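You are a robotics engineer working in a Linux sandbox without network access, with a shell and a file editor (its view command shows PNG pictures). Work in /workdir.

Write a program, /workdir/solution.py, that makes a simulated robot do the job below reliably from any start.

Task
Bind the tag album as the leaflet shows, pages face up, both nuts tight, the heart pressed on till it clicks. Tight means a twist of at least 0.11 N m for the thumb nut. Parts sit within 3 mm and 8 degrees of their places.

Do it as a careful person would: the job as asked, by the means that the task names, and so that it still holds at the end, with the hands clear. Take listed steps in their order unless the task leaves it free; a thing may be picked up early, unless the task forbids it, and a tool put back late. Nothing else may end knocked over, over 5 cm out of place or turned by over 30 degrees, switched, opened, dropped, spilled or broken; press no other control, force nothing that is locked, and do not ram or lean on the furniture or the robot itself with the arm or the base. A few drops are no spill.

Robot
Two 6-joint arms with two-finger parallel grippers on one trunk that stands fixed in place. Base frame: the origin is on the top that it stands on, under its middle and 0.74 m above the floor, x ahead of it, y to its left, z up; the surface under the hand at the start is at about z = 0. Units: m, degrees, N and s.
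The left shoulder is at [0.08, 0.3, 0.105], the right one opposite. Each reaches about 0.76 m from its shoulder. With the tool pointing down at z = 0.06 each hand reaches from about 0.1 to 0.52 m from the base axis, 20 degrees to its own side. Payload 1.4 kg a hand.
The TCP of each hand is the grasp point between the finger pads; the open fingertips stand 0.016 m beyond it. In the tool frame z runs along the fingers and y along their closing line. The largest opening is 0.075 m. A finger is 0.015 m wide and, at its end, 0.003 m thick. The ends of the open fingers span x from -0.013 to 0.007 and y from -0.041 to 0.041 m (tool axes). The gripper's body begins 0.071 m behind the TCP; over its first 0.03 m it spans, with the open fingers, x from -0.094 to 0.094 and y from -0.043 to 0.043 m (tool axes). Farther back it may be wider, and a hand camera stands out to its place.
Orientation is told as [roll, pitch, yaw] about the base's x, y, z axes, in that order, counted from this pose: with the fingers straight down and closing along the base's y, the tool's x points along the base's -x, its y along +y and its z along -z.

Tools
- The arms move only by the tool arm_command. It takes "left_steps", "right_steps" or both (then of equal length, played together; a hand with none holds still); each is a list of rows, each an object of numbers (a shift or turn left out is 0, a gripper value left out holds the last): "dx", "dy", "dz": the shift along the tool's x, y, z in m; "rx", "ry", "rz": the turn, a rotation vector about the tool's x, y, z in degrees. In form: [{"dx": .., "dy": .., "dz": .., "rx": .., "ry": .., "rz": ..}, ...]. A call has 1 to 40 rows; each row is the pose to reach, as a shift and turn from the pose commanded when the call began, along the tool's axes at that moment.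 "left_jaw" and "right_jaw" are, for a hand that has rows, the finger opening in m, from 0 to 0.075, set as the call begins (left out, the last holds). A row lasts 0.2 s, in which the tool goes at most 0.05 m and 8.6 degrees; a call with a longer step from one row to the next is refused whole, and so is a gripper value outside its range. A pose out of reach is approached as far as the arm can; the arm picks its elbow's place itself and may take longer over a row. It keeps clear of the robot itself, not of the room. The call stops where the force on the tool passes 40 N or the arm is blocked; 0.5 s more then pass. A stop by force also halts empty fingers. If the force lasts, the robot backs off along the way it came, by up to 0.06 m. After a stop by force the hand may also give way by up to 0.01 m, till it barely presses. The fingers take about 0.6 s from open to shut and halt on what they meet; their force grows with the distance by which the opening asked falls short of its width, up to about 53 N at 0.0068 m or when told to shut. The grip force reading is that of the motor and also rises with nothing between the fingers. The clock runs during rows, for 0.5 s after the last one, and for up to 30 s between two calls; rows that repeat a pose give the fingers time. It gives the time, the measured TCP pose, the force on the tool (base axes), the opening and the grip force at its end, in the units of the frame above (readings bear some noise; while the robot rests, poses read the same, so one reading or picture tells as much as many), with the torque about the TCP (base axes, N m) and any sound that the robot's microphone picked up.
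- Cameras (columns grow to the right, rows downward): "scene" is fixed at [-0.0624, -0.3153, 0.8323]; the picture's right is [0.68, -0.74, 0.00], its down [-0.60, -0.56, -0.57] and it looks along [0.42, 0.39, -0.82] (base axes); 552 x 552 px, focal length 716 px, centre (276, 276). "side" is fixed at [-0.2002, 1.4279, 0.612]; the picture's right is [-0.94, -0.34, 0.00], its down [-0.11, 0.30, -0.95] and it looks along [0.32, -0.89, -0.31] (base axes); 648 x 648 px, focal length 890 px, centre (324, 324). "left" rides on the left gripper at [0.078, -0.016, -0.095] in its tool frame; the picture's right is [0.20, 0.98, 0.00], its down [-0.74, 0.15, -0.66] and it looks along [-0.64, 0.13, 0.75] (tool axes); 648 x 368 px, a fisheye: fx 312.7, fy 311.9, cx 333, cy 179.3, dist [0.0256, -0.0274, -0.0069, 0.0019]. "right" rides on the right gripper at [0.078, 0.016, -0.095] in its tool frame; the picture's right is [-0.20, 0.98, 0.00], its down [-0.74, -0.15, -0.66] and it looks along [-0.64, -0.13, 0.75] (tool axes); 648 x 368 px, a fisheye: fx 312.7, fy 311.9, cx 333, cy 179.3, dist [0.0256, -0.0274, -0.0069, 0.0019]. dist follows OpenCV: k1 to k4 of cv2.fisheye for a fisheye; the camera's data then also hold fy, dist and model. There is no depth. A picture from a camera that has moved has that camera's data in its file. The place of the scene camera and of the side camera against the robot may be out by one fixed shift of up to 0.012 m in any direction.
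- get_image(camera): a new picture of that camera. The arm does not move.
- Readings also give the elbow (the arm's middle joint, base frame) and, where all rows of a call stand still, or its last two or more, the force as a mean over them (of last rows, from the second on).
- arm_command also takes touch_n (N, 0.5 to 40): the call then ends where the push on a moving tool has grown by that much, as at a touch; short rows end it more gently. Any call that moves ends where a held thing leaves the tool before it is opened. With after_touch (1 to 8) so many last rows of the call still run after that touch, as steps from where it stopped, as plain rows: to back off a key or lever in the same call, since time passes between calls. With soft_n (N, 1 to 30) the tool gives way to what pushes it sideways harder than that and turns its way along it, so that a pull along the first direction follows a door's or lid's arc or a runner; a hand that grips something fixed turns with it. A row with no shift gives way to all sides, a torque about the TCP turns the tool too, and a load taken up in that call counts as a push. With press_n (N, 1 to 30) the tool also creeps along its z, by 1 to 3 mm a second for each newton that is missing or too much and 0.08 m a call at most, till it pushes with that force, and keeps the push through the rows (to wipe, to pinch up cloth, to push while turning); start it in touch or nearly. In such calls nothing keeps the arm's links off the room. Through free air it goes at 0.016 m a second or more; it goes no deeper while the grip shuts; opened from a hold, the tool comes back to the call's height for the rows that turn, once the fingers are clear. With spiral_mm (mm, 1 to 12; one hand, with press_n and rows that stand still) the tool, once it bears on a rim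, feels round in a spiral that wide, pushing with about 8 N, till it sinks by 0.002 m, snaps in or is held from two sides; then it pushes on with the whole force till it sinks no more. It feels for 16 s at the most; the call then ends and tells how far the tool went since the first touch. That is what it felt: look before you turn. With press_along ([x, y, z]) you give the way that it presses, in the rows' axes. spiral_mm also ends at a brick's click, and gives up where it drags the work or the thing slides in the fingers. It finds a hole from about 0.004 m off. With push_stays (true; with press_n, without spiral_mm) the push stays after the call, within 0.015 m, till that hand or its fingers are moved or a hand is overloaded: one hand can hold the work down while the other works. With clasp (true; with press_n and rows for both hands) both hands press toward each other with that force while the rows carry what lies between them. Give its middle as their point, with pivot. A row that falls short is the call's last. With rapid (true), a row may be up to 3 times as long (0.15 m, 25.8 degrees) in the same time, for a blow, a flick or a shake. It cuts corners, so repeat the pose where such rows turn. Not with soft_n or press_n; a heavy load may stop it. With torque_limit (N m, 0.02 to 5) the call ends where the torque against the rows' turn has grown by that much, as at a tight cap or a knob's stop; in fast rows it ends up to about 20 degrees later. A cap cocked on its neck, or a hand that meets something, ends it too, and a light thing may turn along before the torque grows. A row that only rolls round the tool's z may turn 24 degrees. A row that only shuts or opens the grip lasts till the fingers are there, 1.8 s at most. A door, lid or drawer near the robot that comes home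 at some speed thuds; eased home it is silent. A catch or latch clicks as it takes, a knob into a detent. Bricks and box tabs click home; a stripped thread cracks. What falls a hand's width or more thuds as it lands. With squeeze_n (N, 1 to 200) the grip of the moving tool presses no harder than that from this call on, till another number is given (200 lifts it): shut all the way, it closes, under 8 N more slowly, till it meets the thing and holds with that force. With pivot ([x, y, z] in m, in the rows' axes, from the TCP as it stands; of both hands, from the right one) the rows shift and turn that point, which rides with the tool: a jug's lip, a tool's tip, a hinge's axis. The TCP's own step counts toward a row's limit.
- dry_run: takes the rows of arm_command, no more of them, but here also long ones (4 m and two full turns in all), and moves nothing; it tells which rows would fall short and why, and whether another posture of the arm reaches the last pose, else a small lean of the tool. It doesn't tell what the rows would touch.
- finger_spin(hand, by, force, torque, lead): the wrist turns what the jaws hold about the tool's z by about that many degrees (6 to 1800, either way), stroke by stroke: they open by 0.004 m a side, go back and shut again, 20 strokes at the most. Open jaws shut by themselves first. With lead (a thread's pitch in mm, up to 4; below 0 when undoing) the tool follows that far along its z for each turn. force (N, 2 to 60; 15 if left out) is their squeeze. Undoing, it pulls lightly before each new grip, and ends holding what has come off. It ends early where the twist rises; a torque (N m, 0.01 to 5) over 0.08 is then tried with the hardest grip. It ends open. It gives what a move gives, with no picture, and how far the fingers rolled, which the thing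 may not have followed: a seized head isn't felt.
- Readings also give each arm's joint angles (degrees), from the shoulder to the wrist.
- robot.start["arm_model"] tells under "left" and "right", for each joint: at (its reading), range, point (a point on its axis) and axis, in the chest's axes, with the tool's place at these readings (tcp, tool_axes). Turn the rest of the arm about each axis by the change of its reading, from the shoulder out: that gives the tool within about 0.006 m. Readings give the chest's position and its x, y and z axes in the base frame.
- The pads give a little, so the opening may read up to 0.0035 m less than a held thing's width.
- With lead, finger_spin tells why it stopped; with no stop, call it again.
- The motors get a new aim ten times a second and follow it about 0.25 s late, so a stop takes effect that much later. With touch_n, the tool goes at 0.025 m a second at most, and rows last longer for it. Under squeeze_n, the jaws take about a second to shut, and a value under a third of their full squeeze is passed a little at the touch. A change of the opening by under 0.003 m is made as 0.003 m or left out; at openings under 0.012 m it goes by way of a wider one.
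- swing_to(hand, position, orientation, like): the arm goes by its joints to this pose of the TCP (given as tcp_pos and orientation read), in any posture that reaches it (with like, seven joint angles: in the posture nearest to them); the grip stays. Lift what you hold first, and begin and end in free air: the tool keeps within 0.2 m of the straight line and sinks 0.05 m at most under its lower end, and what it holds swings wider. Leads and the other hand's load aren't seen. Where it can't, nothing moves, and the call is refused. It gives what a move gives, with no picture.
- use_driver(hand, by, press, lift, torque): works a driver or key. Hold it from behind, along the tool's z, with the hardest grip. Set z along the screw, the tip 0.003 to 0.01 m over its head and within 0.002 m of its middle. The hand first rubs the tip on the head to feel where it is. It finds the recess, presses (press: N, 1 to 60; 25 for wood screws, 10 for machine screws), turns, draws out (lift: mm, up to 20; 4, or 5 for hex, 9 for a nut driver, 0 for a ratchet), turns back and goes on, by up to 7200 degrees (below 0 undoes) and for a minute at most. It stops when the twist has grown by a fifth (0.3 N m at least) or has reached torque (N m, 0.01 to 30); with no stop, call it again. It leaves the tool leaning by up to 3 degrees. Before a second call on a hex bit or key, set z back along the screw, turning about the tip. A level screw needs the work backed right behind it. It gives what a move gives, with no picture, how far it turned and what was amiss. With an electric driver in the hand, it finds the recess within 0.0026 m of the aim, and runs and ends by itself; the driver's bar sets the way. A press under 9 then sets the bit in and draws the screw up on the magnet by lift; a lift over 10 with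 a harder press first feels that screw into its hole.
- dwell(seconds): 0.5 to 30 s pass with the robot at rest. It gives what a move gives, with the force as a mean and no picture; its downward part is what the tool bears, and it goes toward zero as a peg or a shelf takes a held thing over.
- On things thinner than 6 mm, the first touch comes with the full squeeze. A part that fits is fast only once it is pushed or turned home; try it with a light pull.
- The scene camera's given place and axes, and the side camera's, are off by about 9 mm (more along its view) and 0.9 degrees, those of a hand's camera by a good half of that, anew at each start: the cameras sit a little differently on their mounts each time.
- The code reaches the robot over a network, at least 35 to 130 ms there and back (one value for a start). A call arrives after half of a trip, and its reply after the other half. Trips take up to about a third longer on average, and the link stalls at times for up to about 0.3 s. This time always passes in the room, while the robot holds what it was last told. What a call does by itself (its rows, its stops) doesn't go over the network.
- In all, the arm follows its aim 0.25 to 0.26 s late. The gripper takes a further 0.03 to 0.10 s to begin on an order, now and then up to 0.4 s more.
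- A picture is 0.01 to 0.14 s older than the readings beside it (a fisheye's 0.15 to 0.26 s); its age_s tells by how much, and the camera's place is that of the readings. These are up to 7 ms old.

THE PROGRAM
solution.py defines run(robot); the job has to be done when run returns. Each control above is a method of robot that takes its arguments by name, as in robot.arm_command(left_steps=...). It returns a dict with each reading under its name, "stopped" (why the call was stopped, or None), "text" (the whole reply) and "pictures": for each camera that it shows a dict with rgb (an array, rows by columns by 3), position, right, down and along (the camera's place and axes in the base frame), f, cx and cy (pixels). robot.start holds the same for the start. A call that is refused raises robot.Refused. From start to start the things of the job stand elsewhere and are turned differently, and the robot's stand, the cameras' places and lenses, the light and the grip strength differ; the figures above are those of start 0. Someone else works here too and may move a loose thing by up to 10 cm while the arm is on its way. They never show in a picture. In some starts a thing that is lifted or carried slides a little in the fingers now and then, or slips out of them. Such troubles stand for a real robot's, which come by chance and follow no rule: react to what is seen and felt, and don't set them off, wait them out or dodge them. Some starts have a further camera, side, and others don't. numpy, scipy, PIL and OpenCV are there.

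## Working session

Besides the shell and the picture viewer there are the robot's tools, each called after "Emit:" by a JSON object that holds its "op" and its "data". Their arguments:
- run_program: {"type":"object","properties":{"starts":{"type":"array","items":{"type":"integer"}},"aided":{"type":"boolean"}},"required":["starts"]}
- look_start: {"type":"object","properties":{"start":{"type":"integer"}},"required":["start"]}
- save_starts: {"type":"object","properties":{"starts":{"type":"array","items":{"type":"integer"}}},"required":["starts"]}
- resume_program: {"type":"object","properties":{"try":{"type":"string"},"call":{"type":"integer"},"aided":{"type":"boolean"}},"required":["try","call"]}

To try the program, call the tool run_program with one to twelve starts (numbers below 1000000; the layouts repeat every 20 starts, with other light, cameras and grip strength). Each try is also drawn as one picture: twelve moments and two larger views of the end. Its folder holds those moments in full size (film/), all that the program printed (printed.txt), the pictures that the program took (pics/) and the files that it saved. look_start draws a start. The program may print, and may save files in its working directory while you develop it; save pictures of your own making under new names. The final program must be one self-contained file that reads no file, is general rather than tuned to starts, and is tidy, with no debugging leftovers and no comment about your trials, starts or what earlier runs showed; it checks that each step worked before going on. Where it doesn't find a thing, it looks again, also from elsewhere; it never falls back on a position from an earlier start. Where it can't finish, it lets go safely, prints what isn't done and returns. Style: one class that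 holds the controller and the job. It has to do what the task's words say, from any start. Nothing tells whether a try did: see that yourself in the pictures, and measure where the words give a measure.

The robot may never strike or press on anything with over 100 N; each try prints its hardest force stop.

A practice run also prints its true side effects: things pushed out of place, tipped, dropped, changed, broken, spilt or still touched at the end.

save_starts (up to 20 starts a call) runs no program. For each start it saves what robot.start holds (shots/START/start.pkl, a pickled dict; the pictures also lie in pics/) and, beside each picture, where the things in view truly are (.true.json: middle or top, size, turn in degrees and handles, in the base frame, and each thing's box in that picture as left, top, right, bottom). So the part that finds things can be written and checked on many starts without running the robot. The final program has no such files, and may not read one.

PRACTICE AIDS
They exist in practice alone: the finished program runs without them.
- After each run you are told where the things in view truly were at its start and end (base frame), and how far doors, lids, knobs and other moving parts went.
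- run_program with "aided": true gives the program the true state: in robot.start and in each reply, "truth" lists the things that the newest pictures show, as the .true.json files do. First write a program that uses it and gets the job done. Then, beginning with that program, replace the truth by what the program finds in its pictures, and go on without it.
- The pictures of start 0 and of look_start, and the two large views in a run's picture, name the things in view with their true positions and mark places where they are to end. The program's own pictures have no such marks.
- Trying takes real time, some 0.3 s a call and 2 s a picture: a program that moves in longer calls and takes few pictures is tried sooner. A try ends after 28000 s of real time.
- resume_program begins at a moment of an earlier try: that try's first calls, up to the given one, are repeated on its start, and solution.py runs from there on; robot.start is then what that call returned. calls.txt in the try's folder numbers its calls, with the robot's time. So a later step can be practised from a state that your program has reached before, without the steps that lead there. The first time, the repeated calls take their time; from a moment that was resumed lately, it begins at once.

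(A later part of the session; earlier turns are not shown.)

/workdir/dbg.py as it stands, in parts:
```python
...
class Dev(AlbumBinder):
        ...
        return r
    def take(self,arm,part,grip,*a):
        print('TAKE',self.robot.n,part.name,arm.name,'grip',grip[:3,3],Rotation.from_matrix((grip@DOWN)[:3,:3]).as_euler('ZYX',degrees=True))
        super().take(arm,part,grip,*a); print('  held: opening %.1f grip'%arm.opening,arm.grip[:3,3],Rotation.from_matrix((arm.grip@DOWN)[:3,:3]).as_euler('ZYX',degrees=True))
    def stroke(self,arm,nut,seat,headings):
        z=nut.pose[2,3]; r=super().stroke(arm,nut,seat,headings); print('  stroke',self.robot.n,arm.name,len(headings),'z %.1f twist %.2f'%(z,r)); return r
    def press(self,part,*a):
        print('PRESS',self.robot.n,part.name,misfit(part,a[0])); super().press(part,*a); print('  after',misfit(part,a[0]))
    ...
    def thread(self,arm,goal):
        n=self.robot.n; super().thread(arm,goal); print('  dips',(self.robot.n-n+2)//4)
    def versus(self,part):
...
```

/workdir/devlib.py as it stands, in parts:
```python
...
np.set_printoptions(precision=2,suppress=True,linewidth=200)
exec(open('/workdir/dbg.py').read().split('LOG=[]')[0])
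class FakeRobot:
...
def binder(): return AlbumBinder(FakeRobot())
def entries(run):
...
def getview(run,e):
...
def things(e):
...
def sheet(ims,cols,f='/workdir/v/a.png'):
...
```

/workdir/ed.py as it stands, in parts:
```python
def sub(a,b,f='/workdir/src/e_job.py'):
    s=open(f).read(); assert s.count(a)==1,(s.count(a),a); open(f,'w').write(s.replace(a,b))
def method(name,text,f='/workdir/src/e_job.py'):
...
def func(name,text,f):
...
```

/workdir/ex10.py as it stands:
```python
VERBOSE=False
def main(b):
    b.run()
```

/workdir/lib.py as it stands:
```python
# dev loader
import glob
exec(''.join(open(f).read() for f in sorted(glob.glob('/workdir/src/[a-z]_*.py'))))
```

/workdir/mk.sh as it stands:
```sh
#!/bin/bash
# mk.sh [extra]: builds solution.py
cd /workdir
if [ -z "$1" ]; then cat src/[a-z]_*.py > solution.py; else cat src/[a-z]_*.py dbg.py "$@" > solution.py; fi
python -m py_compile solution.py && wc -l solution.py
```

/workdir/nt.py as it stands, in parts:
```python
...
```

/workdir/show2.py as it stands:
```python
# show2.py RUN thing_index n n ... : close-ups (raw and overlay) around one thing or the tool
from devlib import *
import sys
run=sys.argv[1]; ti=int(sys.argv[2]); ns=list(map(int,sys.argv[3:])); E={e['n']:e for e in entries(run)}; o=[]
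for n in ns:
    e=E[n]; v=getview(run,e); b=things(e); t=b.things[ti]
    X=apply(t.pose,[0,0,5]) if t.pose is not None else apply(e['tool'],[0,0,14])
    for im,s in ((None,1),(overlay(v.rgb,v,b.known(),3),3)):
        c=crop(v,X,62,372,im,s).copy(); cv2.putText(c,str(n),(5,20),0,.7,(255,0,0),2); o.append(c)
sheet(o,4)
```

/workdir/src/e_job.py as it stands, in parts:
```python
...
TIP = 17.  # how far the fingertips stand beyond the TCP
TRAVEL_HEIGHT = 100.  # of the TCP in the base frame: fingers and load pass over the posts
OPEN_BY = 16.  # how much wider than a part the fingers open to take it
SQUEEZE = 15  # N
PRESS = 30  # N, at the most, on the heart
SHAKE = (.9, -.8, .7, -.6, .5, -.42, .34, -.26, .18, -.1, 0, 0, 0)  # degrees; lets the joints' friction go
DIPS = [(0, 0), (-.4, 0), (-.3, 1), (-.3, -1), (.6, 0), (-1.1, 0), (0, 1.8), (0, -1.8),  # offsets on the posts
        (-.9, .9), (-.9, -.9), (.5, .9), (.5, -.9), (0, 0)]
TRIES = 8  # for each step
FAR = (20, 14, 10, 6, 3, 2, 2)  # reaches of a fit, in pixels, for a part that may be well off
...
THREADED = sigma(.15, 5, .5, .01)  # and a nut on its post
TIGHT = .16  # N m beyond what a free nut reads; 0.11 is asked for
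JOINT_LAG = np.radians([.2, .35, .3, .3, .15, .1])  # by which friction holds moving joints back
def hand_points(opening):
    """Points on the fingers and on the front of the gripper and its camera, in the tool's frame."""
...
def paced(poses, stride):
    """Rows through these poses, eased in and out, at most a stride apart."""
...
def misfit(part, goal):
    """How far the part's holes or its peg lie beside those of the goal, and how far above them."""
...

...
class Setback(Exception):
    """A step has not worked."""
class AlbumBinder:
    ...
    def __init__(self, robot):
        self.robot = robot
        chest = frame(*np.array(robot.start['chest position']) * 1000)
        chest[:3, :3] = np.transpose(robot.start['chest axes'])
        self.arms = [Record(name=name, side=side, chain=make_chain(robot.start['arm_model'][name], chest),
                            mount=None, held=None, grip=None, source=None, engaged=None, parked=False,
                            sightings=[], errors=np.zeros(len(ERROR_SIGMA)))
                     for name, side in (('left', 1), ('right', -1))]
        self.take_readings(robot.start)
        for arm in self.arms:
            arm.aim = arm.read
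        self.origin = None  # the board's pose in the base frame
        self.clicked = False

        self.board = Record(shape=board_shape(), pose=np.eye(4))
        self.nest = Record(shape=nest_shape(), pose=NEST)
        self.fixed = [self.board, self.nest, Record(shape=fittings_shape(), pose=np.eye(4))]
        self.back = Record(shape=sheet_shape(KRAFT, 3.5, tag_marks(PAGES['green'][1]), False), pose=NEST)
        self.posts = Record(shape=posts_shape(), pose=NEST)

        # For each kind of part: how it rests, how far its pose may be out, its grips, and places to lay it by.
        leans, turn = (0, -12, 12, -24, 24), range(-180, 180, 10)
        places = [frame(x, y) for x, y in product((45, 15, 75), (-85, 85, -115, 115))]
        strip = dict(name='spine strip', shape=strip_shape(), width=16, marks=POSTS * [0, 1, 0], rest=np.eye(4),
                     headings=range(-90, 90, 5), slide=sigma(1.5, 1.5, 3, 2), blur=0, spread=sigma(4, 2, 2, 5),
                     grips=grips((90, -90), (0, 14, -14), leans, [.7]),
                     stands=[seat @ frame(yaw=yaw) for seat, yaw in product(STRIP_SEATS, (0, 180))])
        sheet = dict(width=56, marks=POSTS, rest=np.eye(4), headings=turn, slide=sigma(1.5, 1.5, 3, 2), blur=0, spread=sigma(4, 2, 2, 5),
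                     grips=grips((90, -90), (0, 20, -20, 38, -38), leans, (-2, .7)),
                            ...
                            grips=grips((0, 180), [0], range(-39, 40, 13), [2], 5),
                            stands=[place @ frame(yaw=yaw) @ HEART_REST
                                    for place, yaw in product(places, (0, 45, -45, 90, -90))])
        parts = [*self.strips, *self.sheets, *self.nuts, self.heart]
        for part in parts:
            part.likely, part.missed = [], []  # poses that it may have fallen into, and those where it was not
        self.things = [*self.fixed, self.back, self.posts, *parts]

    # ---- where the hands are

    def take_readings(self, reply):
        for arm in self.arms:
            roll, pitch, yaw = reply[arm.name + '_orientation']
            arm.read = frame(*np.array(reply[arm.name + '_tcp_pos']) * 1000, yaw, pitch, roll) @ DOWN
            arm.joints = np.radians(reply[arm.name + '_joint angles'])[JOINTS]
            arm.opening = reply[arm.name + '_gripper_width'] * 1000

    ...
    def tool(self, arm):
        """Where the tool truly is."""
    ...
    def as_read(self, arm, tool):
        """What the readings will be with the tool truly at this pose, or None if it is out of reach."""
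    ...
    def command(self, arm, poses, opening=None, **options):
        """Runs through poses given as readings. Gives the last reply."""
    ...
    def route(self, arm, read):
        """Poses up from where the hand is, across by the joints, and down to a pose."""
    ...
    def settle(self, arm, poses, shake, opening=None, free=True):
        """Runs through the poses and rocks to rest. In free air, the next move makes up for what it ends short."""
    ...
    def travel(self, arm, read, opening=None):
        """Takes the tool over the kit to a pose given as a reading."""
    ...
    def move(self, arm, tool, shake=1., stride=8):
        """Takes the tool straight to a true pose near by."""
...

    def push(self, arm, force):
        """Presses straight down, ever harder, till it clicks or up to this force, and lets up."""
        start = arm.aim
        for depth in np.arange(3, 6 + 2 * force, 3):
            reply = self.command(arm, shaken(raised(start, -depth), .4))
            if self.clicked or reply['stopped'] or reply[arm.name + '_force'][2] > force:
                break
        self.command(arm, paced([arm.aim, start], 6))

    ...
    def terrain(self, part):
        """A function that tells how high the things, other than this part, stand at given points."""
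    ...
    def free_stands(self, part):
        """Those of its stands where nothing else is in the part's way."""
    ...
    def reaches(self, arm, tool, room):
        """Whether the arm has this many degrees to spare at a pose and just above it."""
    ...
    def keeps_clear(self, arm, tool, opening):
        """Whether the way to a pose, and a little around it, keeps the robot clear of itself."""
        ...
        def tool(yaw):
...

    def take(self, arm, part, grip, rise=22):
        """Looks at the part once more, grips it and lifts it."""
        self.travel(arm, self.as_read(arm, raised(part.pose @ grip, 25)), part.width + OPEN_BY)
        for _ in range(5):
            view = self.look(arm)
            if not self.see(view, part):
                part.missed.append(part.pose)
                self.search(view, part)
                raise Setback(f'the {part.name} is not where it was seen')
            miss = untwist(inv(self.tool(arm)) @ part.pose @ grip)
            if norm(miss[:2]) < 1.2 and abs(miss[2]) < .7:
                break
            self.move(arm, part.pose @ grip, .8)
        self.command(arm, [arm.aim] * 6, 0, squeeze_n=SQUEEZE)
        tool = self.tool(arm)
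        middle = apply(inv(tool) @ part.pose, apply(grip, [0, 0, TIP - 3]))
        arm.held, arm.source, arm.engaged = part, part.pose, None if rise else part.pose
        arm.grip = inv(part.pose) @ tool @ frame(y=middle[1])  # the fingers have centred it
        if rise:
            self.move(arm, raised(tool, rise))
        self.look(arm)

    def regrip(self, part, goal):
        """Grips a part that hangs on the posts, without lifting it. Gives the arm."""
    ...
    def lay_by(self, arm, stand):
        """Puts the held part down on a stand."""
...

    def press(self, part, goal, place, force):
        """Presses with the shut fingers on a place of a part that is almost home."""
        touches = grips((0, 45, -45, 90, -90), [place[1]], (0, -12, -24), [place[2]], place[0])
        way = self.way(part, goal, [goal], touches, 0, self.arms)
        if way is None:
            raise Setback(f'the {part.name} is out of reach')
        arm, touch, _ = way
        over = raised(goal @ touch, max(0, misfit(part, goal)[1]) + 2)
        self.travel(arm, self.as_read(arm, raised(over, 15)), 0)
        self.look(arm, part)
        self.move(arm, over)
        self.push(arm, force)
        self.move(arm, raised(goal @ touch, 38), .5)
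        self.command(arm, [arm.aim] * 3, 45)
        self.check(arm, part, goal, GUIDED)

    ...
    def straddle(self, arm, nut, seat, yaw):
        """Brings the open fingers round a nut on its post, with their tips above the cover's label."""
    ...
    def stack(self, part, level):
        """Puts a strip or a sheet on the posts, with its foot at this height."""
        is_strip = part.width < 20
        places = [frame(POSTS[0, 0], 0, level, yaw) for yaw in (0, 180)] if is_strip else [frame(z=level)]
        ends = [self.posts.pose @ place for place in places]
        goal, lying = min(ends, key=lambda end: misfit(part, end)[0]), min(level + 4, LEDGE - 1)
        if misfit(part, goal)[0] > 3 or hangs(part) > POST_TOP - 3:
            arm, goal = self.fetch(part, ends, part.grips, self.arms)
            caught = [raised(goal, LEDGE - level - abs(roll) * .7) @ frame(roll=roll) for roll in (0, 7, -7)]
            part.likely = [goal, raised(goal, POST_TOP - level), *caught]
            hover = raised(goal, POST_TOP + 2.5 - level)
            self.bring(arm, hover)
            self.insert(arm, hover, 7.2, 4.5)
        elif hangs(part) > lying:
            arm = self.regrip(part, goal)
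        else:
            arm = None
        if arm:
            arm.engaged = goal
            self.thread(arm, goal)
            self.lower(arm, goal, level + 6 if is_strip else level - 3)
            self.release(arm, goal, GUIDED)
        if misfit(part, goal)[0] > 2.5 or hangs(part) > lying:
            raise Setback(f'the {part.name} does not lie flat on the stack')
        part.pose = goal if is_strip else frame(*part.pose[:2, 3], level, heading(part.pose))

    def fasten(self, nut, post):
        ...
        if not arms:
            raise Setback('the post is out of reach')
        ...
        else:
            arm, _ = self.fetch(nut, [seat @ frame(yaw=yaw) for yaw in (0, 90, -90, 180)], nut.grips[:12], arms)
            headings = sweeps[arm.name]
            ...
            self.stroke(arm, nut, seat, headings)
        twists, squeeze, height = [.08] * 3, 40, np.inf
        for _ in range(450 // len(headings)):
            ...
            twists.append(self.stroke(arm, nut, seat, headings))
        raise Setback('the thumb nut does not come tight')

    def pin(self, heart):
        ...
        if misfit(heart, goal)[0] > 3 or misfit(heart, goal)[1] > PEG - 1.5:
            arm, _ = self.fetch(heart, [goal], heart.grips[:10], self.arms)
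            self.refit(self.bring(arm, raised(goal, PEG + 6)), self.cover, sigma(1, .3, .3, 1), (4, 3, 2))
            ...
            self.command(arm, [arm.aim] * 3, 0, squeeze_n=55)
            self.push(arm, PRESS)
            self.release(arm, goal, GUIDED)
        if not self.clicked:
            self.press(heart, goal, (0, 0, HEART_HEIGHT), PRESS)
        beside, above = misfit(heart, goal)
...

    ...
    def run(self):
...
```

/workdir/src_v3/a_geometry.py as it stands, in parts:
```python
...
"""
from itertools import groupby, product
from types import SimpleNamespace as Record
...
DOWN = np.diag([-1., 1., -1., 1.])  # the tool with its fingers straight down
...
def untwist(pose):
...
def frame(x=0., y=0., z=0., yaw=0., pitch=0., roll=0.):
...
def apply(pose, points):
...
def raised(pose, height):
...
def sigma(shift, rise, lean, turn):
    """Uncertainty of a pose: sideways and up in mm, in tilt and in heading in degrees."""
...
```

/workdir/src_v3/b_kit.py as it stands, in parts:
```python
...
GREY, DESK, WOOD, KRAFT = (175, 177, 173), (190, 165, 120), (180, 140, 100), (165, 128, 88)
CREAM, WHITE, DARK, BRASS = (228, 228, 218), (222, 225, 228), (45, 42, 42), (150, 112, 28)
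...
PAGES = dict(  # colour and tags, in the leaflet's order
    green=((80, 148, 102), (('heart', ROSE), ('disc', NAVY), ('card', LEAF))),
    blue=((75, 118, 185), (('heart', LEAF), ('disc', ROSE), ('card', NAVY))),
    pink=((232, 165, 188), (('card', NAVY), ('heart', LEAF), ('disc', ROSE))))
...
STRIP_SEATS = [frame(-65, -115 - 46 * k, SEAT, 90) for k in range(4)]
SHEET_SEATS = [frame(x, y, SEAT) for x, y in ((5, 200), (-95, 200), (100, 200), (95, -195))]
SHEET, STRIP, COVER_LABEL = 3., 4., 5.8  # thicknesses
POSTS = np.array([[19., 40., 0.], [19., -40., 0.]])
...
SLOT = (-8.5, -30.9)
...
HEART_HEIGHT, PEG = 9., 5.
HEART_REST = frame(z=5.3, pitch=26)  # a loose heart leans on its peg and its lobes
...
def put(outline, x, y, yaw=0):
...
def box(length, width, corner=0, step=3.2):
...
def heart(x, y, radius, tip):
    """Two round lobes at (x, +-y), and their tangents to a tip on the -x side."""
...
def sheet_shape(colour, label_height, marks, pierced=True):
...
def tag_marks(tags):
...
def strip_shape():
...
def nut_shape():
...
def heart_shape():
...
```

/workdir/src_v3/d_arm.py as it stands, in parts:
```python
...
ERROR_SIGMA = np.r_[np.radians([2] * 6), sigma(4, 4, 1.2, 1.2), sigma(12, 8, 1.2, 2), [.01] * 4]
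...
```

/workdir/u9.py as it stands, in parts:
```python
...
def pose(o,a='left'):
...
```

View /workdir/v/a.png

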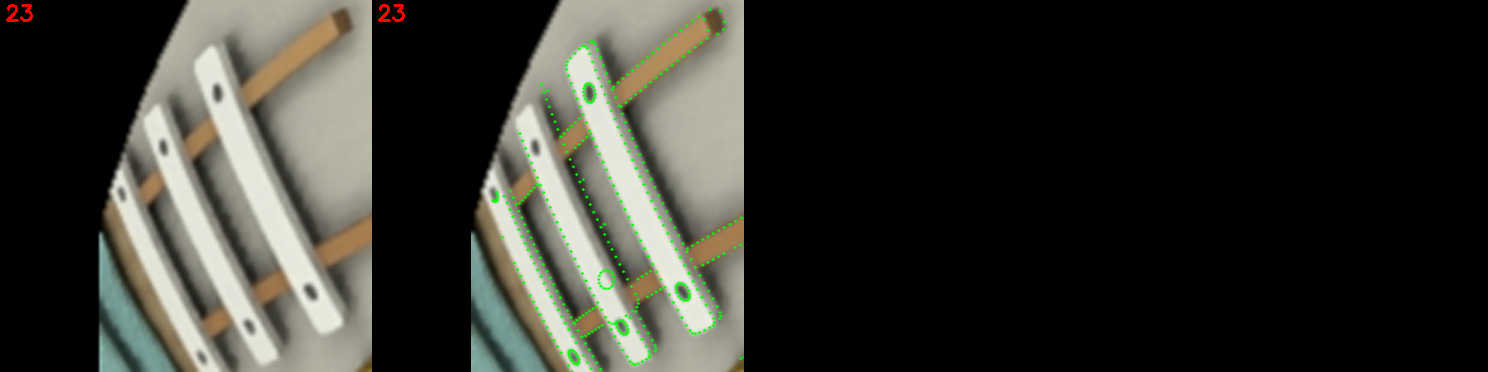

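```bash
cd /workdir; python - <<'P'
from ed import *
import re
f='/workdir/src/e_job.py'
func('grips','''
def grips(headings, depths, leans=(0,), shifts=(0,), rolls=(0,), middle=0.):
    """Poses of the tool on a part, plainest first, with the fingertips at a depth over its foot."""
    poses, hand = [], hand_points(0)
    for depth, lean, roll, shift, yaw in sorted(product(depths, leans, rolls, shifts, headings),
                                                key=lambda g: 20 * g[0] + abs(g[1]) + abs(g[2]) + abs(g[3]) / 2):
        turned = frame(0, 0, 0, yaw, lean, roll) @ DOWN
        pad = apply(turned, [0, 0, TIP - 3])
        poses.append(frame(middle - pad[0], shift - pad[1], depth - apply(turned, hand)[:, 2].min()) @ turned)
    return poses


def either_way(*values):
    return [0] + [sign * value for value, sign in product(values, (-1, 1))]


def make_part(name, shape, pose, width, marks, **traits):
    """A loose part, with the traits of a flat one unless others are given."""
    usual = dict(rest=np.eye(4),  # how it lies on a level top
                 headings=range(-180, 180, 10),  # at which it is sought
                 spread=sigma(4, 2, 2, 5),  # how far it may be from where it is expected
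                 slide=sigma(1.5, 1.5, 3, 2),  # how far it may slide in the fingers
                 blur=0,  # a slide that is too small to tell
                 likely=[],  # poses that it may have fallen into
                 missed=[])  # poses at which it turned out not to be
    return Record(name=name, shape=shape, pose=pose, width=width, marks=marks, **{**usual, **traits})


def make_strips():
    """Each part has grips to fit it with, and spare grips to take it to one of its stands."""
    traits = dict(headings=range(-90, 90, 5), grips=grips((90, -90), [.7], either_way(12, 24), either_way(14)),
                  spare=grips((90, -90), (.7, 1.8), either_way(12, 24), either_way(14, 28, 42), either_way(15, 30)),
                  stands=[seat @ frame(yaw=yaw) for yaw, seat in product((0, 180), STRIP_SEATS)]
                  + [place @ frame(yaw=yaw) for yaw, place in product((0, 180, 90, -90), OPEN_PLACES)])
    shape = strip_shape()
    return [make_part('spine strip', shape, seat, 16, POSTS * [0, 1, 0], **traits) for seat in STRIP_SEATS]


def make_sheets():
    leans, shifts = either_way(12, 24), either_way(20, 38)
    traits = dict(grips=grips((90, -90), (-2, .7), leans, shifts),
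                  spare=grips((90, -90), (-2, .7, 1.6), leans, shifts, either_way(8, 16, 24)),
                  stands=[seat @ frame(yaw=yaw) for yaw, seat in product((0, 90, -90, 180), SHEET_SEATS)])
    shapes = {name + ' page': sheet_shape(colour, 3.5, tag_marks(tags)) for name, (colour, tags) in PAGES.items()}
    shapes['front cover'] = sheet_shape(KRAFT, COVER_LABEL, [(put(box(5.7, 9.2), *SLOT), DARK)])
    return [make_part(name, shape, seat, 56, POSTS, **traits) for (name, shape), seat in zip(shapes.items(), SHEET_SEATS)]


def make_nuts():
    around, shape = range(-180, 180, 30), nut_shape()
    traits = dict(headings=[0], spread=sigma(4, .4, 1, .01), slide=sigma(.4, 1.5, 1, .01), blur=.8,
                  grips=grips(around, [3]), spare=grips(around, (3, 6), (0, -12, -24)),
                  stands=[place @ frame(yaw=yaw) for place, yaw in product(OPEN_PLACES, either_way(90))])
    return [make_part('thumb nut', shape, None, 20, np.zeros((1, 3)), twists=[], **traits) for _ in POSTS]


def make_heart():
    return make_part('heart', heart_shape(), None, 28, np.array([[0, 3.5, -PEG], [0, -3.5, -PEG]]),
                     rest=HEART_REST, spread=sigma(4, .5, 2, 12), slide=sigma(.6, 1.2, 3, 2), blur=1,
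                     grips=grips((0, 180), [2], either_way(13, 26), middle=5),
                     spare=grips((0, 180), (2, 4), either_way(13, 26, 39), middle=5),
                     stands=[place @ frame(yaw=yaw) @ HEART_REST
                             for place, yaw in product(OPEN_PLACES, either_way(45, 90))])
''',f)
s=open(f).read()
a=s.index("        # For each kind of part: how it rests"); b=s.index("    # ---- where the hands are")
s=s[:a].rstrip('\n')+'''
        self.strips, self.sheets, self.nuts, self.heart = make_strips(), make_sheets(), make_nuts(), make_heart()
        self.cover = self.sheets[-1]
        self.things = [*self.fixed, self.back, self.posts, *self.strips, *self.sheets, *self.nuts, self.heart]

'''+s[b:]
open(f,'w').write(s)
sub("OPEN_BY = 16.  # how much wider than a part the fingers open to take it\n","OPEN_BY = (16, 9)  # how much wider than a part the fingers open to take it, if there is room and if not\n")
sub("TRIES = 8  #","OPEN_PLACES = [frame(x, y) for x, y in product((45, 15, 75), (-85, 85, -115, 115))]  # to lay a part by\nTRIES = 8  #")
sub("""DIPS = [(0, 0), (-.4, 0), (-.3, 1), (-.3, -1), (.6, 0), (-1.1, 0), (0, 1.8), (0, -1.8),  # offsets on the posts""",
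"""DIPS = [(0, 0), (-.4, 0), (-.3, 1), (-.3, -1), (0, -1.8), (0, 1.8), (.6, 0), (-1.1, 0),  # offsets on the posts""")
sub("TIGHT = .16  # N m beyond what a free nut reads; 0.11 is asked for","TIGHT = (.2, .14)  # N m beyond a free nut's twist: the aim, and the least that will do; 0.11 is asked for")
sub("sightings=[], errors=np.zeros(len(ERROR_SIGMA)))","sightings=[], errors=np.zeros(len(ERROR_SIGMA)), free_twists=[.07] * 5)")
method('way','''
    def way(self, part, start, ends, choice, arms, openings=None):
        """An arm, a grip, an opening and one of the ends with which the part can be carried from the start."""
        height, tried = self.terrain(part), set()
        for opening in openings or np.add(part.width, OPEN_BY):
            hand = hand_points(opening)
            free = [(number, grip) for number, grip in enumerate(choice)
                    for points in [apply(start @ grip, hand)] if (points[:, 2] - height(points)).min() > .3]
            for room, (number, grip), arm in product((12, 4), free[:60], arms):
                if (arm.name, number) in tried or not self.reaches(arm, start @ grip, room):
                    continue
                end = next((end for end in ends if self.reaches(arm, end @ grip, room)), None)
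                if end is not None:
                    if all(self.keeps_clear(arm, place @ grip, opening) for place in (start, end)):
                        return Record(arm=arm, grip=grip, opening=opening, end=end)
                    tried.add((arm.name, number))
        return None
''')
sub('''    def take(self, arm, part, grip, rise=22):
        """Looks at the part once more, grips it and lifts it."""
        self.travel(arm, self.as_read(arm, raised(part.pose @ grip, 25)), part.width + OPEN_BY)
''','''    def take(self, part, way, rise=22):
        """Looks at the part once more, grips it and lifts it."""
        if way is None:
            raise Setback(f'the {part.name} is out of reach')
        arm, grip = way.arm, way.grip
        self.travel(arm, self.as_read(arm, raised(part.pose @ grip, 25)), way.opening)
''')
method('regrip','')
method('fetch','''
    def fetch(self, part, ends, arms):
        """Takes the part with a grip that suits one of the ends, by way of a stand if need be."""
        way = self.way(part, part.pose, ends, part.grips, arms)
        if way is None:
            suitable = (s for s in self.free_stands(part) if self.way(part, s, ends, part.grips, arms))
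            for stand in islice(suitable, 8):
                detour = self.way(part, part.pose, [stand], part.spare, self.arms)
                if detour:
                    self.take(part, detour)
                    self.lay_by(detour.arm, stand)
                    way = self.way(part, part.pose, ends, part.grips, arms)
                    break
        self.take(part, way)
        return way.arm, way.end
''')
sub("from itertools import groupby, product","from itertools import groupby, islice, product",'/workdir/src/a_geometry.py')
sub('''        touches = grips((0, 45, -45, 90, -90), [place[1]], (0, -12, -24), [place[2]], place[0])
        way = self.way(part, goal, [goal], touches, 0, self.arms)
        if way is None:
            raise Setback(f'the {part.name} is out of reach')
        arm, touch, _ = way
''','''        way = self.way(part, goal, [goal], grips(either_way(45, 90), [height], (0, -12, -24)), self.arms, [0])
        if way is None:
            raise Setback(f'the {part.name} is out of reach')
        arm, touch = way.arm, way.grip
''')
sub('''    def press(self, part, goal, place, force):
        """Presses with the shut fingers on a place of a part that is almost home."""''','''    def press(self, part, goal, height):
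        """Presses with the shut fingers on the top, at this height, of a part that is almost home."""''')
sub("        self.push(arm, force)\n        self.move(arm, raised(goal @ touch, 38), .5)","        self.push(arm)\n        self.move(arm, raised(goal @ touch, 38), .5)")
sub("self.press(heart, goal, (0, 0, HEART_HEIGHT), PRESS)","self.press(heart, goal, HEART_HEIGHT)")
sub("self.push(arm, PRESS)","self.push(arm)")
sub('''    def push(self, arm, force):
        """Presses straight down, ever harder, till it clicks or up to this force, and lets up."""''','''    def push(self, arm):
        """Presses straight down, ever harder, till it clicks, and lets up."""''')
sub("np.arange(3, 6 + 2 * force, 3)","np.arange(3, 6 + 2 * PRESS, 3)")
sub("_force'][2] > force:","_force'][2] > PRESS:")
sub("self.fetch(part, ends, part.grips, self.arms)","self.fetch(part, ends, self.arms)")
sub("            arm = self.regrip(part, goal)\n","            way = self.way(part, part.pose, [goal], part.grips, self.arms)\n            self.take(part, way, 0)\n            arm = way.arm\n")
sub("self.fetch(heart, [goal], heart.grips[:10], self.arms)","self.fetch(heart, [goal], self.arms)")
sub("for yaw in (0, 90, -90, 180)], nut.grips[:12], arms)","for yaw in (0, 90, -90, 180)], arms)")
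method('stroke','''
    def stroke(self, arm, nut, seat, headings, length=40):
        """Turns the gripped nut, so many rows at a time, till it holds; lets go and rolls back.

        Gives the twists with which it has held, beyond that of a free nut.
        """
        height, twists = self.tool(arm)[2, 3] - seat[2, 3], []
        rows = self.roll(arm, seat, headings, height - np.linspace(.3, 1, len(headings)))
        for done in range(length, len(rows) + length, length):
            reply = self.command(arm, rows[done - length:done])
            reading, free = reply[arm.name + '_wrist_torque'][2], np.median(arm.free_twists)
            if reading > free + .09:
                twists.append(reading - free)
            else:
                arm.free_twists.append(reading)
            if reply['stopped'] or len(twists) == 3:
                break
        arm.held = None
        self.command(arm, [arm.aim] * 3, nut.width + 14)
        if reply['stopped']:
            raise Setback(f"the {arm.name} arm was stopped: {reply['stopped']}")
        back = headings[:done][::-1]
        self.settle(arm, self.roll(arm, seat, back, height + 3 * np.sin(np.linspace(.1, np.pi, len(back))) ** .3), .8)
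        return twists
''')
s=open(f).read()
a=s.index("        twists, squeeze, height = [.08] * 3"); b=s.index("        raise Setback('the thumb nut does not come tight')")
s=s[:a]+'''        for _ in range(500 // len(headings)):
            self.straddle(arm, nut, seat, headings[0])
            height, tries = misfit(nut, seat)[1], len(nut.twists) // 3
            if height < 2 and tries and np.mean(sorted(nut.twists)[-3:]) >= np.interp(tries, (2, 5), TIGHT):
                self.move(arm, raised(self.tool(arm), 35), .5, 12)
                return
            near = height < 3
            self.command(arm, [arm.aim] * 6, 0, squeeze_n=45 + 6 * tries if near else SQUEEZE)
            twists = self.stroke(arm, nut, seat, headings, 3 if near else 40)
            nut.twists = nut.twists + twists if near else []
'''+s[b:]
open(f,'w').write(s)
sub("                part.missed.append(part.pose)\n","                part.missed = [*part.missed, part.pose]\n")
# dbg
g='/workdir/dbg.py'
sub('''    def take(self,arm,part,grip,*a):
        print('TAKE',self.robot.n,part.name,arm.name,'grip',grip[:3,3],Rotation.from_matrix((grip@DOWN)[:3,:3]).as_euler('ZYX',degrees=True))
        super().take(arm,part,grip,*a); print('  held: opening %.1f grip'%arm.opening,arm.grip[:3,3],Rotation.from_matrix((arm.grip@DOWN)[:3,:3]).as_euler('ZYX',degrees=True))
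    def stroke(self,arm,nut,seat,headings):
        z=nut.pose[2,3]; r=super().stroke(arm,nut,seat,headings); print('  stroke',self.robot.n,arm.name,len(headings),'z %.1f twist %.2f'%(z,r)); return r
''','''    def take(self,part,way,*a):
        if way is None: return super().take(part,way,*a)
        arm,grip=way.arm,way.grip; eu=lambda g:Rotation.from_matrix((g@DOWN)[:3,:3]).as_euler('ZYX',degrees=True).round()
        print('TAKE',self.robot.n,part.name,arm.name,way.opening,grip[:3,3].round(1),eu(grip),a)
        super().take(part,way,*a)
        d=untwist(inv(grip)@arm.grip)
        if norm(d[:3])>2 or norm(d[3:])>.05: print('  held: opening %.1f grip'%arm.opening,arm.grip[:3,3].round(1),eu(arm.grip))
    def stroke(self,arm,nut,seat,headings,*a):
        z=nut.pose[2,3]; r=super().stroke(arm,nut,seat,headings,*a)
        if r: print('  stroke',self.robot.n,arm.name,len(headings),'z %.1f free %.2f'%(z,np.median(arm.free_twists)),np.array(r))
        return r
''',g)
sub("print('  dips',(self.robot.n-n+2)//4)","d=(self.robot.n-n+2)//4\n        if d>1: print('  dips',d)",g)
P
./mk.sh ex10.py; python - <<'P'
from devlib import *
import time
t=time.time(); b=binder(); print(time.time()-t,[len(p.spare) for p in b.things[5:]],[len(p.grips) for p in b.things[5:]])
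for g in b.heart.grips: print(g[:3,3].round(1),Rotation.from_matrix((g@DOWN)[:3,:3]).as_euler('ZYX',degrees=True).round())
P
```

```text
1553 solution.pyTraceback (most recent call last):
  File "<stdin>", line 1, in <module>
  File "/workdir/devlib.py", line 1, in <module>
    from lib import *
  File "/workdir/lib.py", line 3, in <module>
    exec(''.join(open(f).read() for f in sorted(glob.glob('/workdir/src/[a-z]_*.py'))))
    ~~~~^^^^^^^^^^^^^^^^^^^^^^^^^^^^^^^^^^^^^^^^^^^^^^^^^^^^^^^^^^^^^^^^^^^^^^^^^^^^^^^
  File "<string>", line 14, in <module>
    from ._optimize import *
    from scipy.linalg import cholesky, issymmetric, LinAlgError
    from ._cythonized_array_utils import *
  File "scipy/linalg/_cythonized_array_utils.pyx", line 11, in init scipy.linalg._cythonized_array_utils
    from scipy._lib._array_api import (Array, array_namespace, is_lazy_array,
                                       is_numpy, is_marray, xp_result_device,
                                       xp_size, xp_result_type)
    from scipy._lib.array_api_compat import (
    ...<11 lines>...
    )
    from numpy import *  # noqa: F403  # pyright: ignore[reportWildcardImportFromLibrary]
    ^^^^^^^^^^^^^^^^^^^
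  File "<frozen importlib._bootstrap>", line 1418, in _handle_fromlist
  File "<frozen importlib._bootstrap>", line 1420, in _handle_fromlist
    import numpy.testing as testing
    from ._private import extbuild
    import pathlib
    from ._local import *
    import ntpath
  File "<frozen importlib._bootstrap>", line 1360, in _find_and_load
  File "<frozen importlib._bootstrap>", line 1331, in _find_and_load_unlocked
  File "<frozen importlib._bootstrap>", line 935, in _load_unlocked
  File "<frozen importlib._bootstrap>", line 1176, in exec_module
  File "<frozen ntpath>", line 172, in <module>
  File "/workdir/nt.py", line 3, in <module>
    C=pickle.load(open(f'runs/{sys.argv[1]}/calls.pkl','rb')); lo=int(sys.argv[2]); hi=int(sys.argv[3])
                               ~~~~~~~~^^^
IndexError: list index out of range
```

```bash
cd /workdir; mv nt.py nutlog.py; rm -rf __pycache__; ./mk.sh ex10.py; python - <<'P'
from devlib import *
import time
t=time.time(); b=binder(); print(time.time()-t,[len(p.spare) for p in b.things[5:]],[len(p.grips) for p in b.things[5:]])
for g in b.heart.grips: print(g[:3,3].round(1),Rotation.from_matrix((g@DOWN)[:3,:3]).as_euler('ZYX',degrees=True).round())
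P
cat > ex13.py <<'P'
VERBOSE=False
import random as _rd
class Dropper(Dev):
    """practice: drop each part once on its way"""
    done=[]
    def bring(self,arm,goal):
        part=arm.held
        if not any(p is part for p in self.done):
            self.done.append(part); rows=paced(self.route(arm,self.as_read(arm,raised(goal,10)@arm.grip)),36)
            k=int(len(rows)*_rd.uniform(.25,1.0))
            self.command(arm,rows[:k]); self.command(arm,(rows[k:k+2] or rows[-1:]),part.width+5); self.command(arm,[arm.aim]*3,0)
            print('DROP',self.robot.n,part.name,k,len(rows),self.tool(arm)[:3,3])
            raise Setback('dropped on purpose')
        return super().bring(arm,goal)
Dev=Dropper
def main(b):
    _rd.seed(int(abs(b.arms[0].read[0,3]*100)))
    b.run()
P
./mk.sh ex13.py
```

```text
1553 solution.py
0.10550475120544434 [700, 700, 700, 700, 1050, 1050, 1050, 1050, 72, 72, 28] [30, 30, 30, 30, 100, 100, 100, 100, 12, 12, 10]
[ 5.  0. 19.] [0. 0. 0.]
[ 5.  0. 19.] [180.   0.   0.]
[ 1.9  0.  19.8] [  0. -13.   0.]
[ 8.1 -0.  19.8] [180. -13.   0.]
[ 8.1  0.  18.9] [ 0. 13.  0.]
[ 1.9  0.  18.9] [180.  13.   0.]
[-1.1  0.  19.7] [  0. -26.   0.]
[11.1 -0.  19.7] [180. -26.   0.]
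[11.1  0.  18.5] [ 0. 26.  0.]
[-1.1  0.  18.5] [180.  26.   0.]
1568 solution.py
```

Emit:
{"op": "run_program", "data": {"starts": [0,9], "aided": true}}

```text
start 0: the program ran to its end; ended at 1271 s after 475 calls; force stops 0; side effects: none; picture: runs/037_start0/film.png
truly, at the start (base frame, m): spine strip middle [0.307, -0.045, 0.021], turned 0.0 degrees; album page middle [0.377, 0.27, 0.022], turned -90.0 degrees; spine strip middle [0.307, -0.091, 0.021], turned 0.0 degrees; album page middle [0.277, 0.27, 0.022], turned -90.0 degrees; spine strip middle [0.307, -0.137, 0.021], turned 0.0 degrees; album page middle [0.472, 0.27, 0.022], turned -90.0 degrees; spine strip middle [0.307, -0.183, 0.021], turned 0.0 degrees; album front cover middle [0.467, -0.125, 0.023], turned -90.0 degrees; thumb nut middle [0.415, -0.004, 0.017], turned -146.0 degrees; thumb nut middle [0.505, 0.083, 0.017], turned 89.0 degrees; heart brad middle [0.417, 0.07, 0.018], turned 41.0 degrees; folded teal t-shirt middle [0.332, -0.334, 0.03], turned -89.0 degrees; folded teal t-shirt middle [0.338, -0.329, 0.01], turned -91.0 degrees; yellow t-shirt middle [0.364, 0.483, 0.037], its own corners (two of the hem, then the upper outer ends) [[0.378, 0.434, 0.005], [0.318, 0.452, 0.006], [0.277, 0.481, 0.005], [0.377, 0.518, 0.006]], the middle of its top edge [0.318, 0.465, 0.051], 18% lying open; t-shirt basket middle [0.352, 0.48, 0.033], turned 0.0 degrees; album kit board middle [0.372, 0.07, 0.01], turned -90.0 degrees
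truly, at the end (base frame, m): spine strip middle [0.356, 0.07, 0.015], turned -90.0 degrees; album page middle [0.337, 0.07, 0.021], turned -90.0 degrees; spine strip middle [0.356, 0.07, 0.022], turned -90.0 degrees; album page middle [0.338, 0.069, 0.027], turned -90.0 degrees; spine strip middle [0.356, 0.07, 0.029], turned 90.0 degrees; album page middle [0.337, 0.069, 0.034], turned -89.0 degrees; spine strip middle [0.356, 0.07, 0.036], turned 90.0 degrees; album front cover middle [0.336, 0.07, 0.042], turned -90.0 degrees; thumb nut middle [0.355, 0.109, 0.047], turned 168.0 degrees; thumb nut middle [0.505, 0.083, 0.017], turned 89.0 degrees; heart brad middle [0.438, 0.063, 0.018], turned 87.0 degrees; folded teal t-shirt middle [0.332, -0.334, 0.03], turned -89.0 degrees; folded teal t-shirt middle [0.338, -0.329, 0.01], turned -91.0 degrees; yellow t-shirt middle [0.364, 0.483, 0.037], its own corners (two of the hem, then the upper outer ends) [[0.378, 0.434, 0.005], [0.318, 0.452, 0.006], [0.277, 0.481, 0.005], [0.377, 0.518, 0.006]], the middle of its top edge [0.318, 0.465, 0.051], 18% lying open; t-shirt basket middle [0.352, 0.48, 0.033], turned 0.0 degrees; album back cover middle [0.337, 0.07, 0.029], turned -90.0 degrees
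.  0.  0.] ()
  search 208 spine strip None
Setback: the spine strip is not where it was seen [208].
  search 211 spine strip (array([-19.2 , -96.11,   6.76]), -39, 4)
TAKE 214 spine strip right 32 [-0.  -2.9 18.5] [ 90. -12.   0.] ()
== pink page call 234 t 642
TAKE 237 pink page left 72 [  0. -20.  15.] [-90.   0.   0.] ()
DROP 247 pink page 4 14 [ 72.01 106.7   89.82]
Setback: dropped on purpose [247].
  search 249 pink page (array([ 95.33, 183.16,   8.  ]), 0, 0)
TAKE 251 pink page left 72 [ 0.  0. 15.] [-90.   0.   0.] ()
== spine strip call 275 t 749
TAKE 278 spine strip right 32 [-0.  16.9 18.5] [-90. -12.   0.] ()
DROP 288 spine strip 14 22 [-13.32 -58.08  96.94]
Setback: dropped on purpose [288].
  search 291 spine strip (array([ -4.93, -83.41,   0.6 ]), -28, 4)
TAKE 293 spine strip left 32 [ 0.   0.  17.7] [-90.   0.   0.] ()
== front cover call 324 t 876
TAKE 327 front cover right 72 [-0.  32.3 15.8] [ 90. -24.   0.] ()
DROP 337 front cover 13 14 [-34.24  33.01  65.5 ]
Setback: dropped on purpose [337].
  search 340 front cover (array([-34.77,  -1.52,  27.95]), 1, 4)
TAKE 342 front cover left 72 [ 0.  0. 15.] [-90.   0.   0.] (0,)
  dips 2
== thumb nut call 361 t 980
TAKE 366 thumb nut left 36 [ 0.  0. 20.] [-150.    0.    0.] ()
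DROP 381 thumb nut 44 51 [-17.16  37.91  89.  ]
Setback: dropped on purpose [381].
  search 383 thumb nut (array([14.77, -4.32, -0.  ]), 0, 0)
TAKE 388 thumb nut left 36 [ 0.  0. 20.] [0. 0. 0.] ()
Setback: the thumb nut has shifted in the fingers [401].
LAYBY 401 thumb nut [45. 85.  0.] 0.0
TAKE 411 thumb nut left 36 [ 0.  0. 20.] [-120.    0.    0.] ()
Setback: the thumb nut has come off its post [435].
  search 438 thumb nut (array([-17.32,  41.52,  36.2 ]), 0, 0)
Setback: the thumb nut has come off its post [443].
  search 445 thumb nut (array([-17.69,  41.63,  36.18]), 0, 0)
Setback: the thumb nut has come off its post [450].
  search 452 thumb nut (array([-17.07,  40.69,  33.49]), 0, 0)
Setback: the thumb nut has come off its post [457].
  search 459 thumb nut (array([-16.93,  40.46,  33.49]), 0, 0)
Setback: the thumb nut has come off its post [464].
  search 466 thumb nut (array([122.1 ,  18.27,  11.96]), 0, 0)
TAKE 471 thumb nut left 36 [ 0.  0. 20.] [90.  0.  0.] ()
  search 473 thumb nut (array([-15.56,  39.12,  30.41]), 0, 0)
Setback: the thumb nut is not where it was seen [473].
Stopping: the thumb nut could not be put in its place [473].
Not in place: thumb nut, thumb nut, heart.
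cpu 168.901195573 t 1271.3

start 9: the program ran to its end; ended at 1612 s after 512 calls; force stops 0; side effects: none; picture: runs/037_start9/film.png
truly, at the start (base frame, m): spine strip middle [0.207, 0.005, 0.021], turned 0.0 degrees; album page middle [0.277, 0.32, 0.022], turned -90.0 degrees; spine strip middle [0.207, -0.041, 0.021], turned 0.0 degrees; album page middle [0.177, 0.32, 0.022], turned -90.0 degrees; spine strip middle [0.207, -0.087, 0.021], turned 0.0 degrees; album page middle [0.372, 0.32, 0.022], turned -90.0 degrees; spine strip middle [0.207, -0.133, 0.021], turned 0.0 degrees; album front cover middle [0.367, -0.075, 0.023], turned -90.0 degrees; thumb nut middle [0.403, 0.134, 0.017], turned -44.0 degrees; thumb nut middle [0.296, -0.005, 0.017], turned 125.0 degrees; heart brad middle [0.292, 0.057, 0.018], turned 112.0 degrees; folded teal t-shirt middle [0.232, -0.284, 0.03], turned -89.0 degrees; folded teal t-shirt middle [0.238, -0.279, 0.01], turned -91.0 degrees; album leaflet middle [0.539, 0.113, 0.133], turned -90.0 degrees; album kit board middle [0.272, 0.12, 0.01], turned -90.0 degrees; album back cover middle [0.237, 0.12, 0.029], turned -90.0 degrees
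truly, at the end (base frame, m): spine strip middle [0.256, 0.12, 0.015], turned -90.0 degrees; album page middle [0.238, 0.121, 0.021], turned -90.0 degrees; spine strip middle [0.256, 0.12, 0.022], turned -90.0 degrees; album page middle [0.238, 0.12, 0.028], turned -90.0 degrees; spine strip middle [0.277, 0.101, 0.021], turned 82.0 degrees; album page middle [0.372, 0.32, 0.022], turned -90.0 degrees; spine strip middle [0.207, -0.133, 0.021], turned 0.0 degrees; album front cover middle [0.367, -0.075, 0.023], turned -90.0 degrees; thumb nut middle [0.403, 0.134, 0.017], turned -44.0 degrees; thumb nut middle [0.296, -0.005, 0.017], turned 125.0 degrees; heart brad middle [0.293, 0.056, 0.018], turned 110.0 degrees; folded teal t-shirt middle [0.232, -0.284, 0.03], turned -89.0 degrees; folded teal t-shirt middle [0.238, -0.279, 0.01], turned -91.0 degrees; yellow t-shirt middle [0.264, 0.533, 0.037], its own corners (two of the hem, then the upper outer ends) [[0.278, 0.484, 0.005], [0.218, 0.502, 0.006], [0.177, 0.531, 0.005], [0.277, 0.568, 0.006]], the middle of its top edge [0.218, 0.515, 0.051], 18% lying open; t-shirt basket middle [0.252, 0.53, 0.033], turned 0.0 degrees; album back cover middle [0.237, 0.12, 0.029], turned -90.0 degrees
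e strip None
  search 360 spine strip None
  search 362 spine strip None
  search 365 spine strip None
  search 367 spine strip None
  search 369 spine strip None
  search 371 spine strip None
Setback: the spine strip is nowhere to be seen [370].
  search 374 spine strip None
  search 376 spine strip None
  search 379 spine strip None
  search 381 spine strip None
  search 384 spine strip None
  search 386 spine strip None
  search 388 spine strip None
  search 390 spine strip None
  search 393 spine strip None
  search 395 spine strip None
  search 397 spine strip None
  search 399 spine strip None
Setback: the spine strip is nowhere to be seen [398].
  search 402 spine strip None
  search 404 spine strip None
  search 407 spine strip None
  search 409 spine strip None
  search 412 spine strip None
  search 414 spine strip None
  search 416 spine strip None
  search 418 spine strip None
  search 421 spine strip None
  search 423 spine strip None
  search 425 spine strip None
  search 427 spine strip None
Setback: the spine strip is nowhere to be seen [426].
  search 430 spine strip None
  search 432 spine strip None
  search 435 spine strip None
  search 437 spine strip None
  search 440 spine strip None
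  search 442 spine strip None
  search 444 spine strip None
  search 446 spine strip None
  search 449 spine strip None
  search 451 spine strip None
  search 453 spine strip None
  search 455 spine strip None
Setback: the spine strip is nowhere to be seen [454].
  search 458 spine strip None
  search 460 spine strip None
  search 463 spine strip None
  search 465 spine strip None
  search 468 spine strip None
  search 470 spine strip None
  search 472 spine strip None
  search 474 spine strip None
  search 477 spine strip None
  search 479 spine strip None
  search 481 spine strip None
  search 483 spine strip None
Setback: the spine strip is nowhere to be seen [482].
  search 486 spine strip None
  search 488 spine strip None
  search 491 spine strip None
  search 493 spine strip None
  search 496 spine strip None
  search 498 spine strip None
  search 500 spine strip None
  search 502 spine strip None
  search 505 spine strip None
  search 507 spine strip None
  search 509 spine strip None
  search 511 spine strip None
Setback: the spine strip is nowhere to be seen [510].
Stopping: the spine strip could not be put in its place [510].
Not in place: spine strip, pink page, spine strip, front cover, thumb nut, thumb nut, heart.
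cpu 475.141469929 t 1611.6
```

```bash
cd /workdir; cut -c1-150 runs/037_start0/printed.txt | head -52 | tail -48; echo; cut -c1-150 runs/037_start9/printed.txt | head -48 | tail -44
cat > raw.py <<'P'
# raw.py RUN n n ...: raw pictures of looks
from devlib import *
import sys
run=sys.argv[1]; E={e['n']:e for e in entries(run)}; o=[]
for n in map(int,sys.argv[2:]):
    c=getview(run,E[n]).rgb.copy(); cv2.putText(c,str(n),(5,20),0,.7,(255,0,0),2); o.append(c)
sheet(o,2)
P
python show2.py 037_start0 13 401 435 443 457; cp v/a.png v/b.png; python raw.py 037_start9 360 362 365 367
```

```text
TAKE 13 spine strip left 32 [ 0.  14.  17.7] [-90.   0.   0.] ()
DROP 23 spine strip 9 22 [-56.41 -45.2   83.65]
Setback: dropped on purpose [23].
  search 25 spine strip None
  search 27 spine strip None
  search 30 spine strip (array([-55.38, -77.29,   4.41]), 66, 16)
TAKE 32 spine strip right 32 [-0.  -2.9 18.5] [ 90. -12.   0.] ()
== green page call 66 t 195
TAKE 69 green page left 72 [  0. -20.  15.] [-90.   0.   0.] ()
DROP 79 green page 6 12 [-12.15  20.84  89.62]
Setback: dropped on purpose [79].
  search 81 green page (array([  5.24, 105.6 ,   3.9 ]), 0, 4)
TAKE 83 green page left 72 [ 0.  0. 15.] [-90.   0.   0.] ()
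== spine strip call 105 t 301
TAKE 107 spine strip left 32 [-0.   2.9 18.5] [-90. -12.   0.] ()
DROP 119 spine strip 8 22 [-48.3  -90.    92.14]
Setback: dropped on purpose [119].
  search 121 spine strip (array([ -55.41, -114.69,    8.  ]), 67, 0)
TAKE 123 spine strip left 32 [-0.   2.9 18.5] [-90. -12.   0.] ()
  dips 3
== blue page call 157 t 426
TAKE 159 blue page left 72 [  0. -20.  15.] [-90.   0.   0.] ()
DROP 169 blue page 12 13 [-35.07 -19.49  65.29]
Setback: dropped on purpose [169].
  search 171 blue page (array([-33.22,   1.29,  25.91]), 0, 22)
TAKE 173 blue page left 72 [ 0.  0. 15.] [-90.   0.   0.] (0,)
== spine strip call 188 t 502
TAKE 191 spine strip right 32 [-0.   2.9 18.5] [-90. -12.   0.] ()
DROP 201 spine strip 12 22 [-15.9  -64.99 102.27]
Setback: dropped on purpose [201].
  search 204 spine strip (array([ -17.73, -101.72,    1.03]), -41, 5)
TAKE 206 spine strip left 32 [ 0.   0.  17.7] [90.  0.  0.] ()
  search 208 spine strip None
Setback: the spine strip is not where it was seen [208].
  search 211 spine strip (array([-19.2 , -96.11,   6.76]), -39, 4)
TAKE 214 spine strip right 32 [-0.  -2.9 18.5] [ 90. -12.   0.] ()
== pink page call 234 t 642
TAKE 237 pink page left 72 [  0. -20.  15.] [-90.   0.   0.] ()
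DROP 247 pink page 4 14 [ 72.01 106.7   89.82]
Setback: dropped on purpose [247].
  search 249 pink page (array([ 95.33, 183.16,   8.  ]), 0, 0)
TAKE 251 pink page left 72 [ 0.  0. 15.] [-90.   0.   0.] ()
== spine strip call 275 t 749
TAKE 278 spine strip right 32 [-0.  16.9 18.5] [-90. -12.   0.] ()
DROP 288 spine strip 14 22 [-13.32 -58.08  96.94]
Setback: dropped on purpose [288].
  search 291 spine strip (array([ -4.93, -83.41,   0.6 ]), -28, 4)
TAKE 293 spine strip left 32 [ 0.   0.  17.7] [-90.   0.   0.] ()

TAKE 13 spine strip left 32 [ 0.   0.  17.7] [-90.   0.   0.] ()
DROP 23 spine strip 8 22 [-52.56 -61.8   88.04]
Setback: dropped on purpose [23].
  search 25 spine strip (array([-57.72, -76.76,  -0.  ]), 74, 0)
TAKE 28 spine strip right 25 [ -0.  -16.9  18.5] [ 90. -12.   0.] ()
  dips 2
== green page call 62 t 173
TAKE 66 green page left 72 [  0. -20.  15.] [-90.   0.   0.] ()
DROP 76 green page 3 13 [ 11.28 135.88  91.72]
Setback: dropped on purpose [76].
  search 78 green page (array([  4.21, 199.41,   8.  ]), -1, 0)
TAKE 80 green page left 72 [  0. -20.  15.] [-90.   0.   0.] ()
Setback: the green page jams on the posts [105].
== spine strip call 109 t 294
TAKE 111 spine strip left 32 [ 0.   0.  17.7] [-90.   0.   0.] ()
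   [119 arm_command] stopped in row 13 (left hand): the held thing left the tool; the commanded pose is now the measured one | left joints allow a tur
Setback: row 1 steps farther than a row can; nothing moved.
  search 122 spine strip (array([-47.21, -84.41,   1.74]), 50, 4)
TAKE 124 spine strip left 32 [ 0.   0.  17.7] [-90.   0.   0.] ()
   [134 arm_command] stopped in row 15 (left hand): the held thing left the tool; the commanded pose is now the measured one | left joints allow a tur
Setback: the left arm was stopped: stopped in row 15 (left hand): the held thing left the tool; the commanded pose is now the measured one [133].
  search 136 spine strip (array([-38.21,  -1.15,  13.41]), -3, 1)
TAKE 138 spine strip left 32 [ 0.   0.  17.7] [-90.   0.   0.] ()
== blue page call 158 t 415
TAKE 244 blue page left 72 [ 1.9 35.1 15.9] [ 90. -12.   8.] ()
LAYBY 252 blue page [  5. 200.   8.] 0.0
TAKE 259 blue page left 72 [  0. -20.  15.] [-90.   0.   0.] ()
DROP 270 blue page 3 13 [ 10.74 135.53  91.61]
Setback: dropped on purpose [269].
  search 272 blue page (array([  4.82, 200.07,   8.  ]), 0, 0)
TAKE 274 blue page left 72 [  0. -20.  15.] [-90.   0.   0.] ()
  dips 2
== spine strip call 304 t 586
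TAKE 306 spine strip left 32 [ 0.   0.  17.7] [90.  0.  0.] ()
DROP 316 spine strip 17 22 [-16.05  -0.48  89.88]
Setback: dropped on purpose [315].
  search 318 spine strip None
  search 320 spine strip None
  search 323 spine strip None
  search 325 spine strip None
  search 328 spine strip None
  search 330 spine strip None
  search 332 spine strip None
  search 334 spine strip None
```

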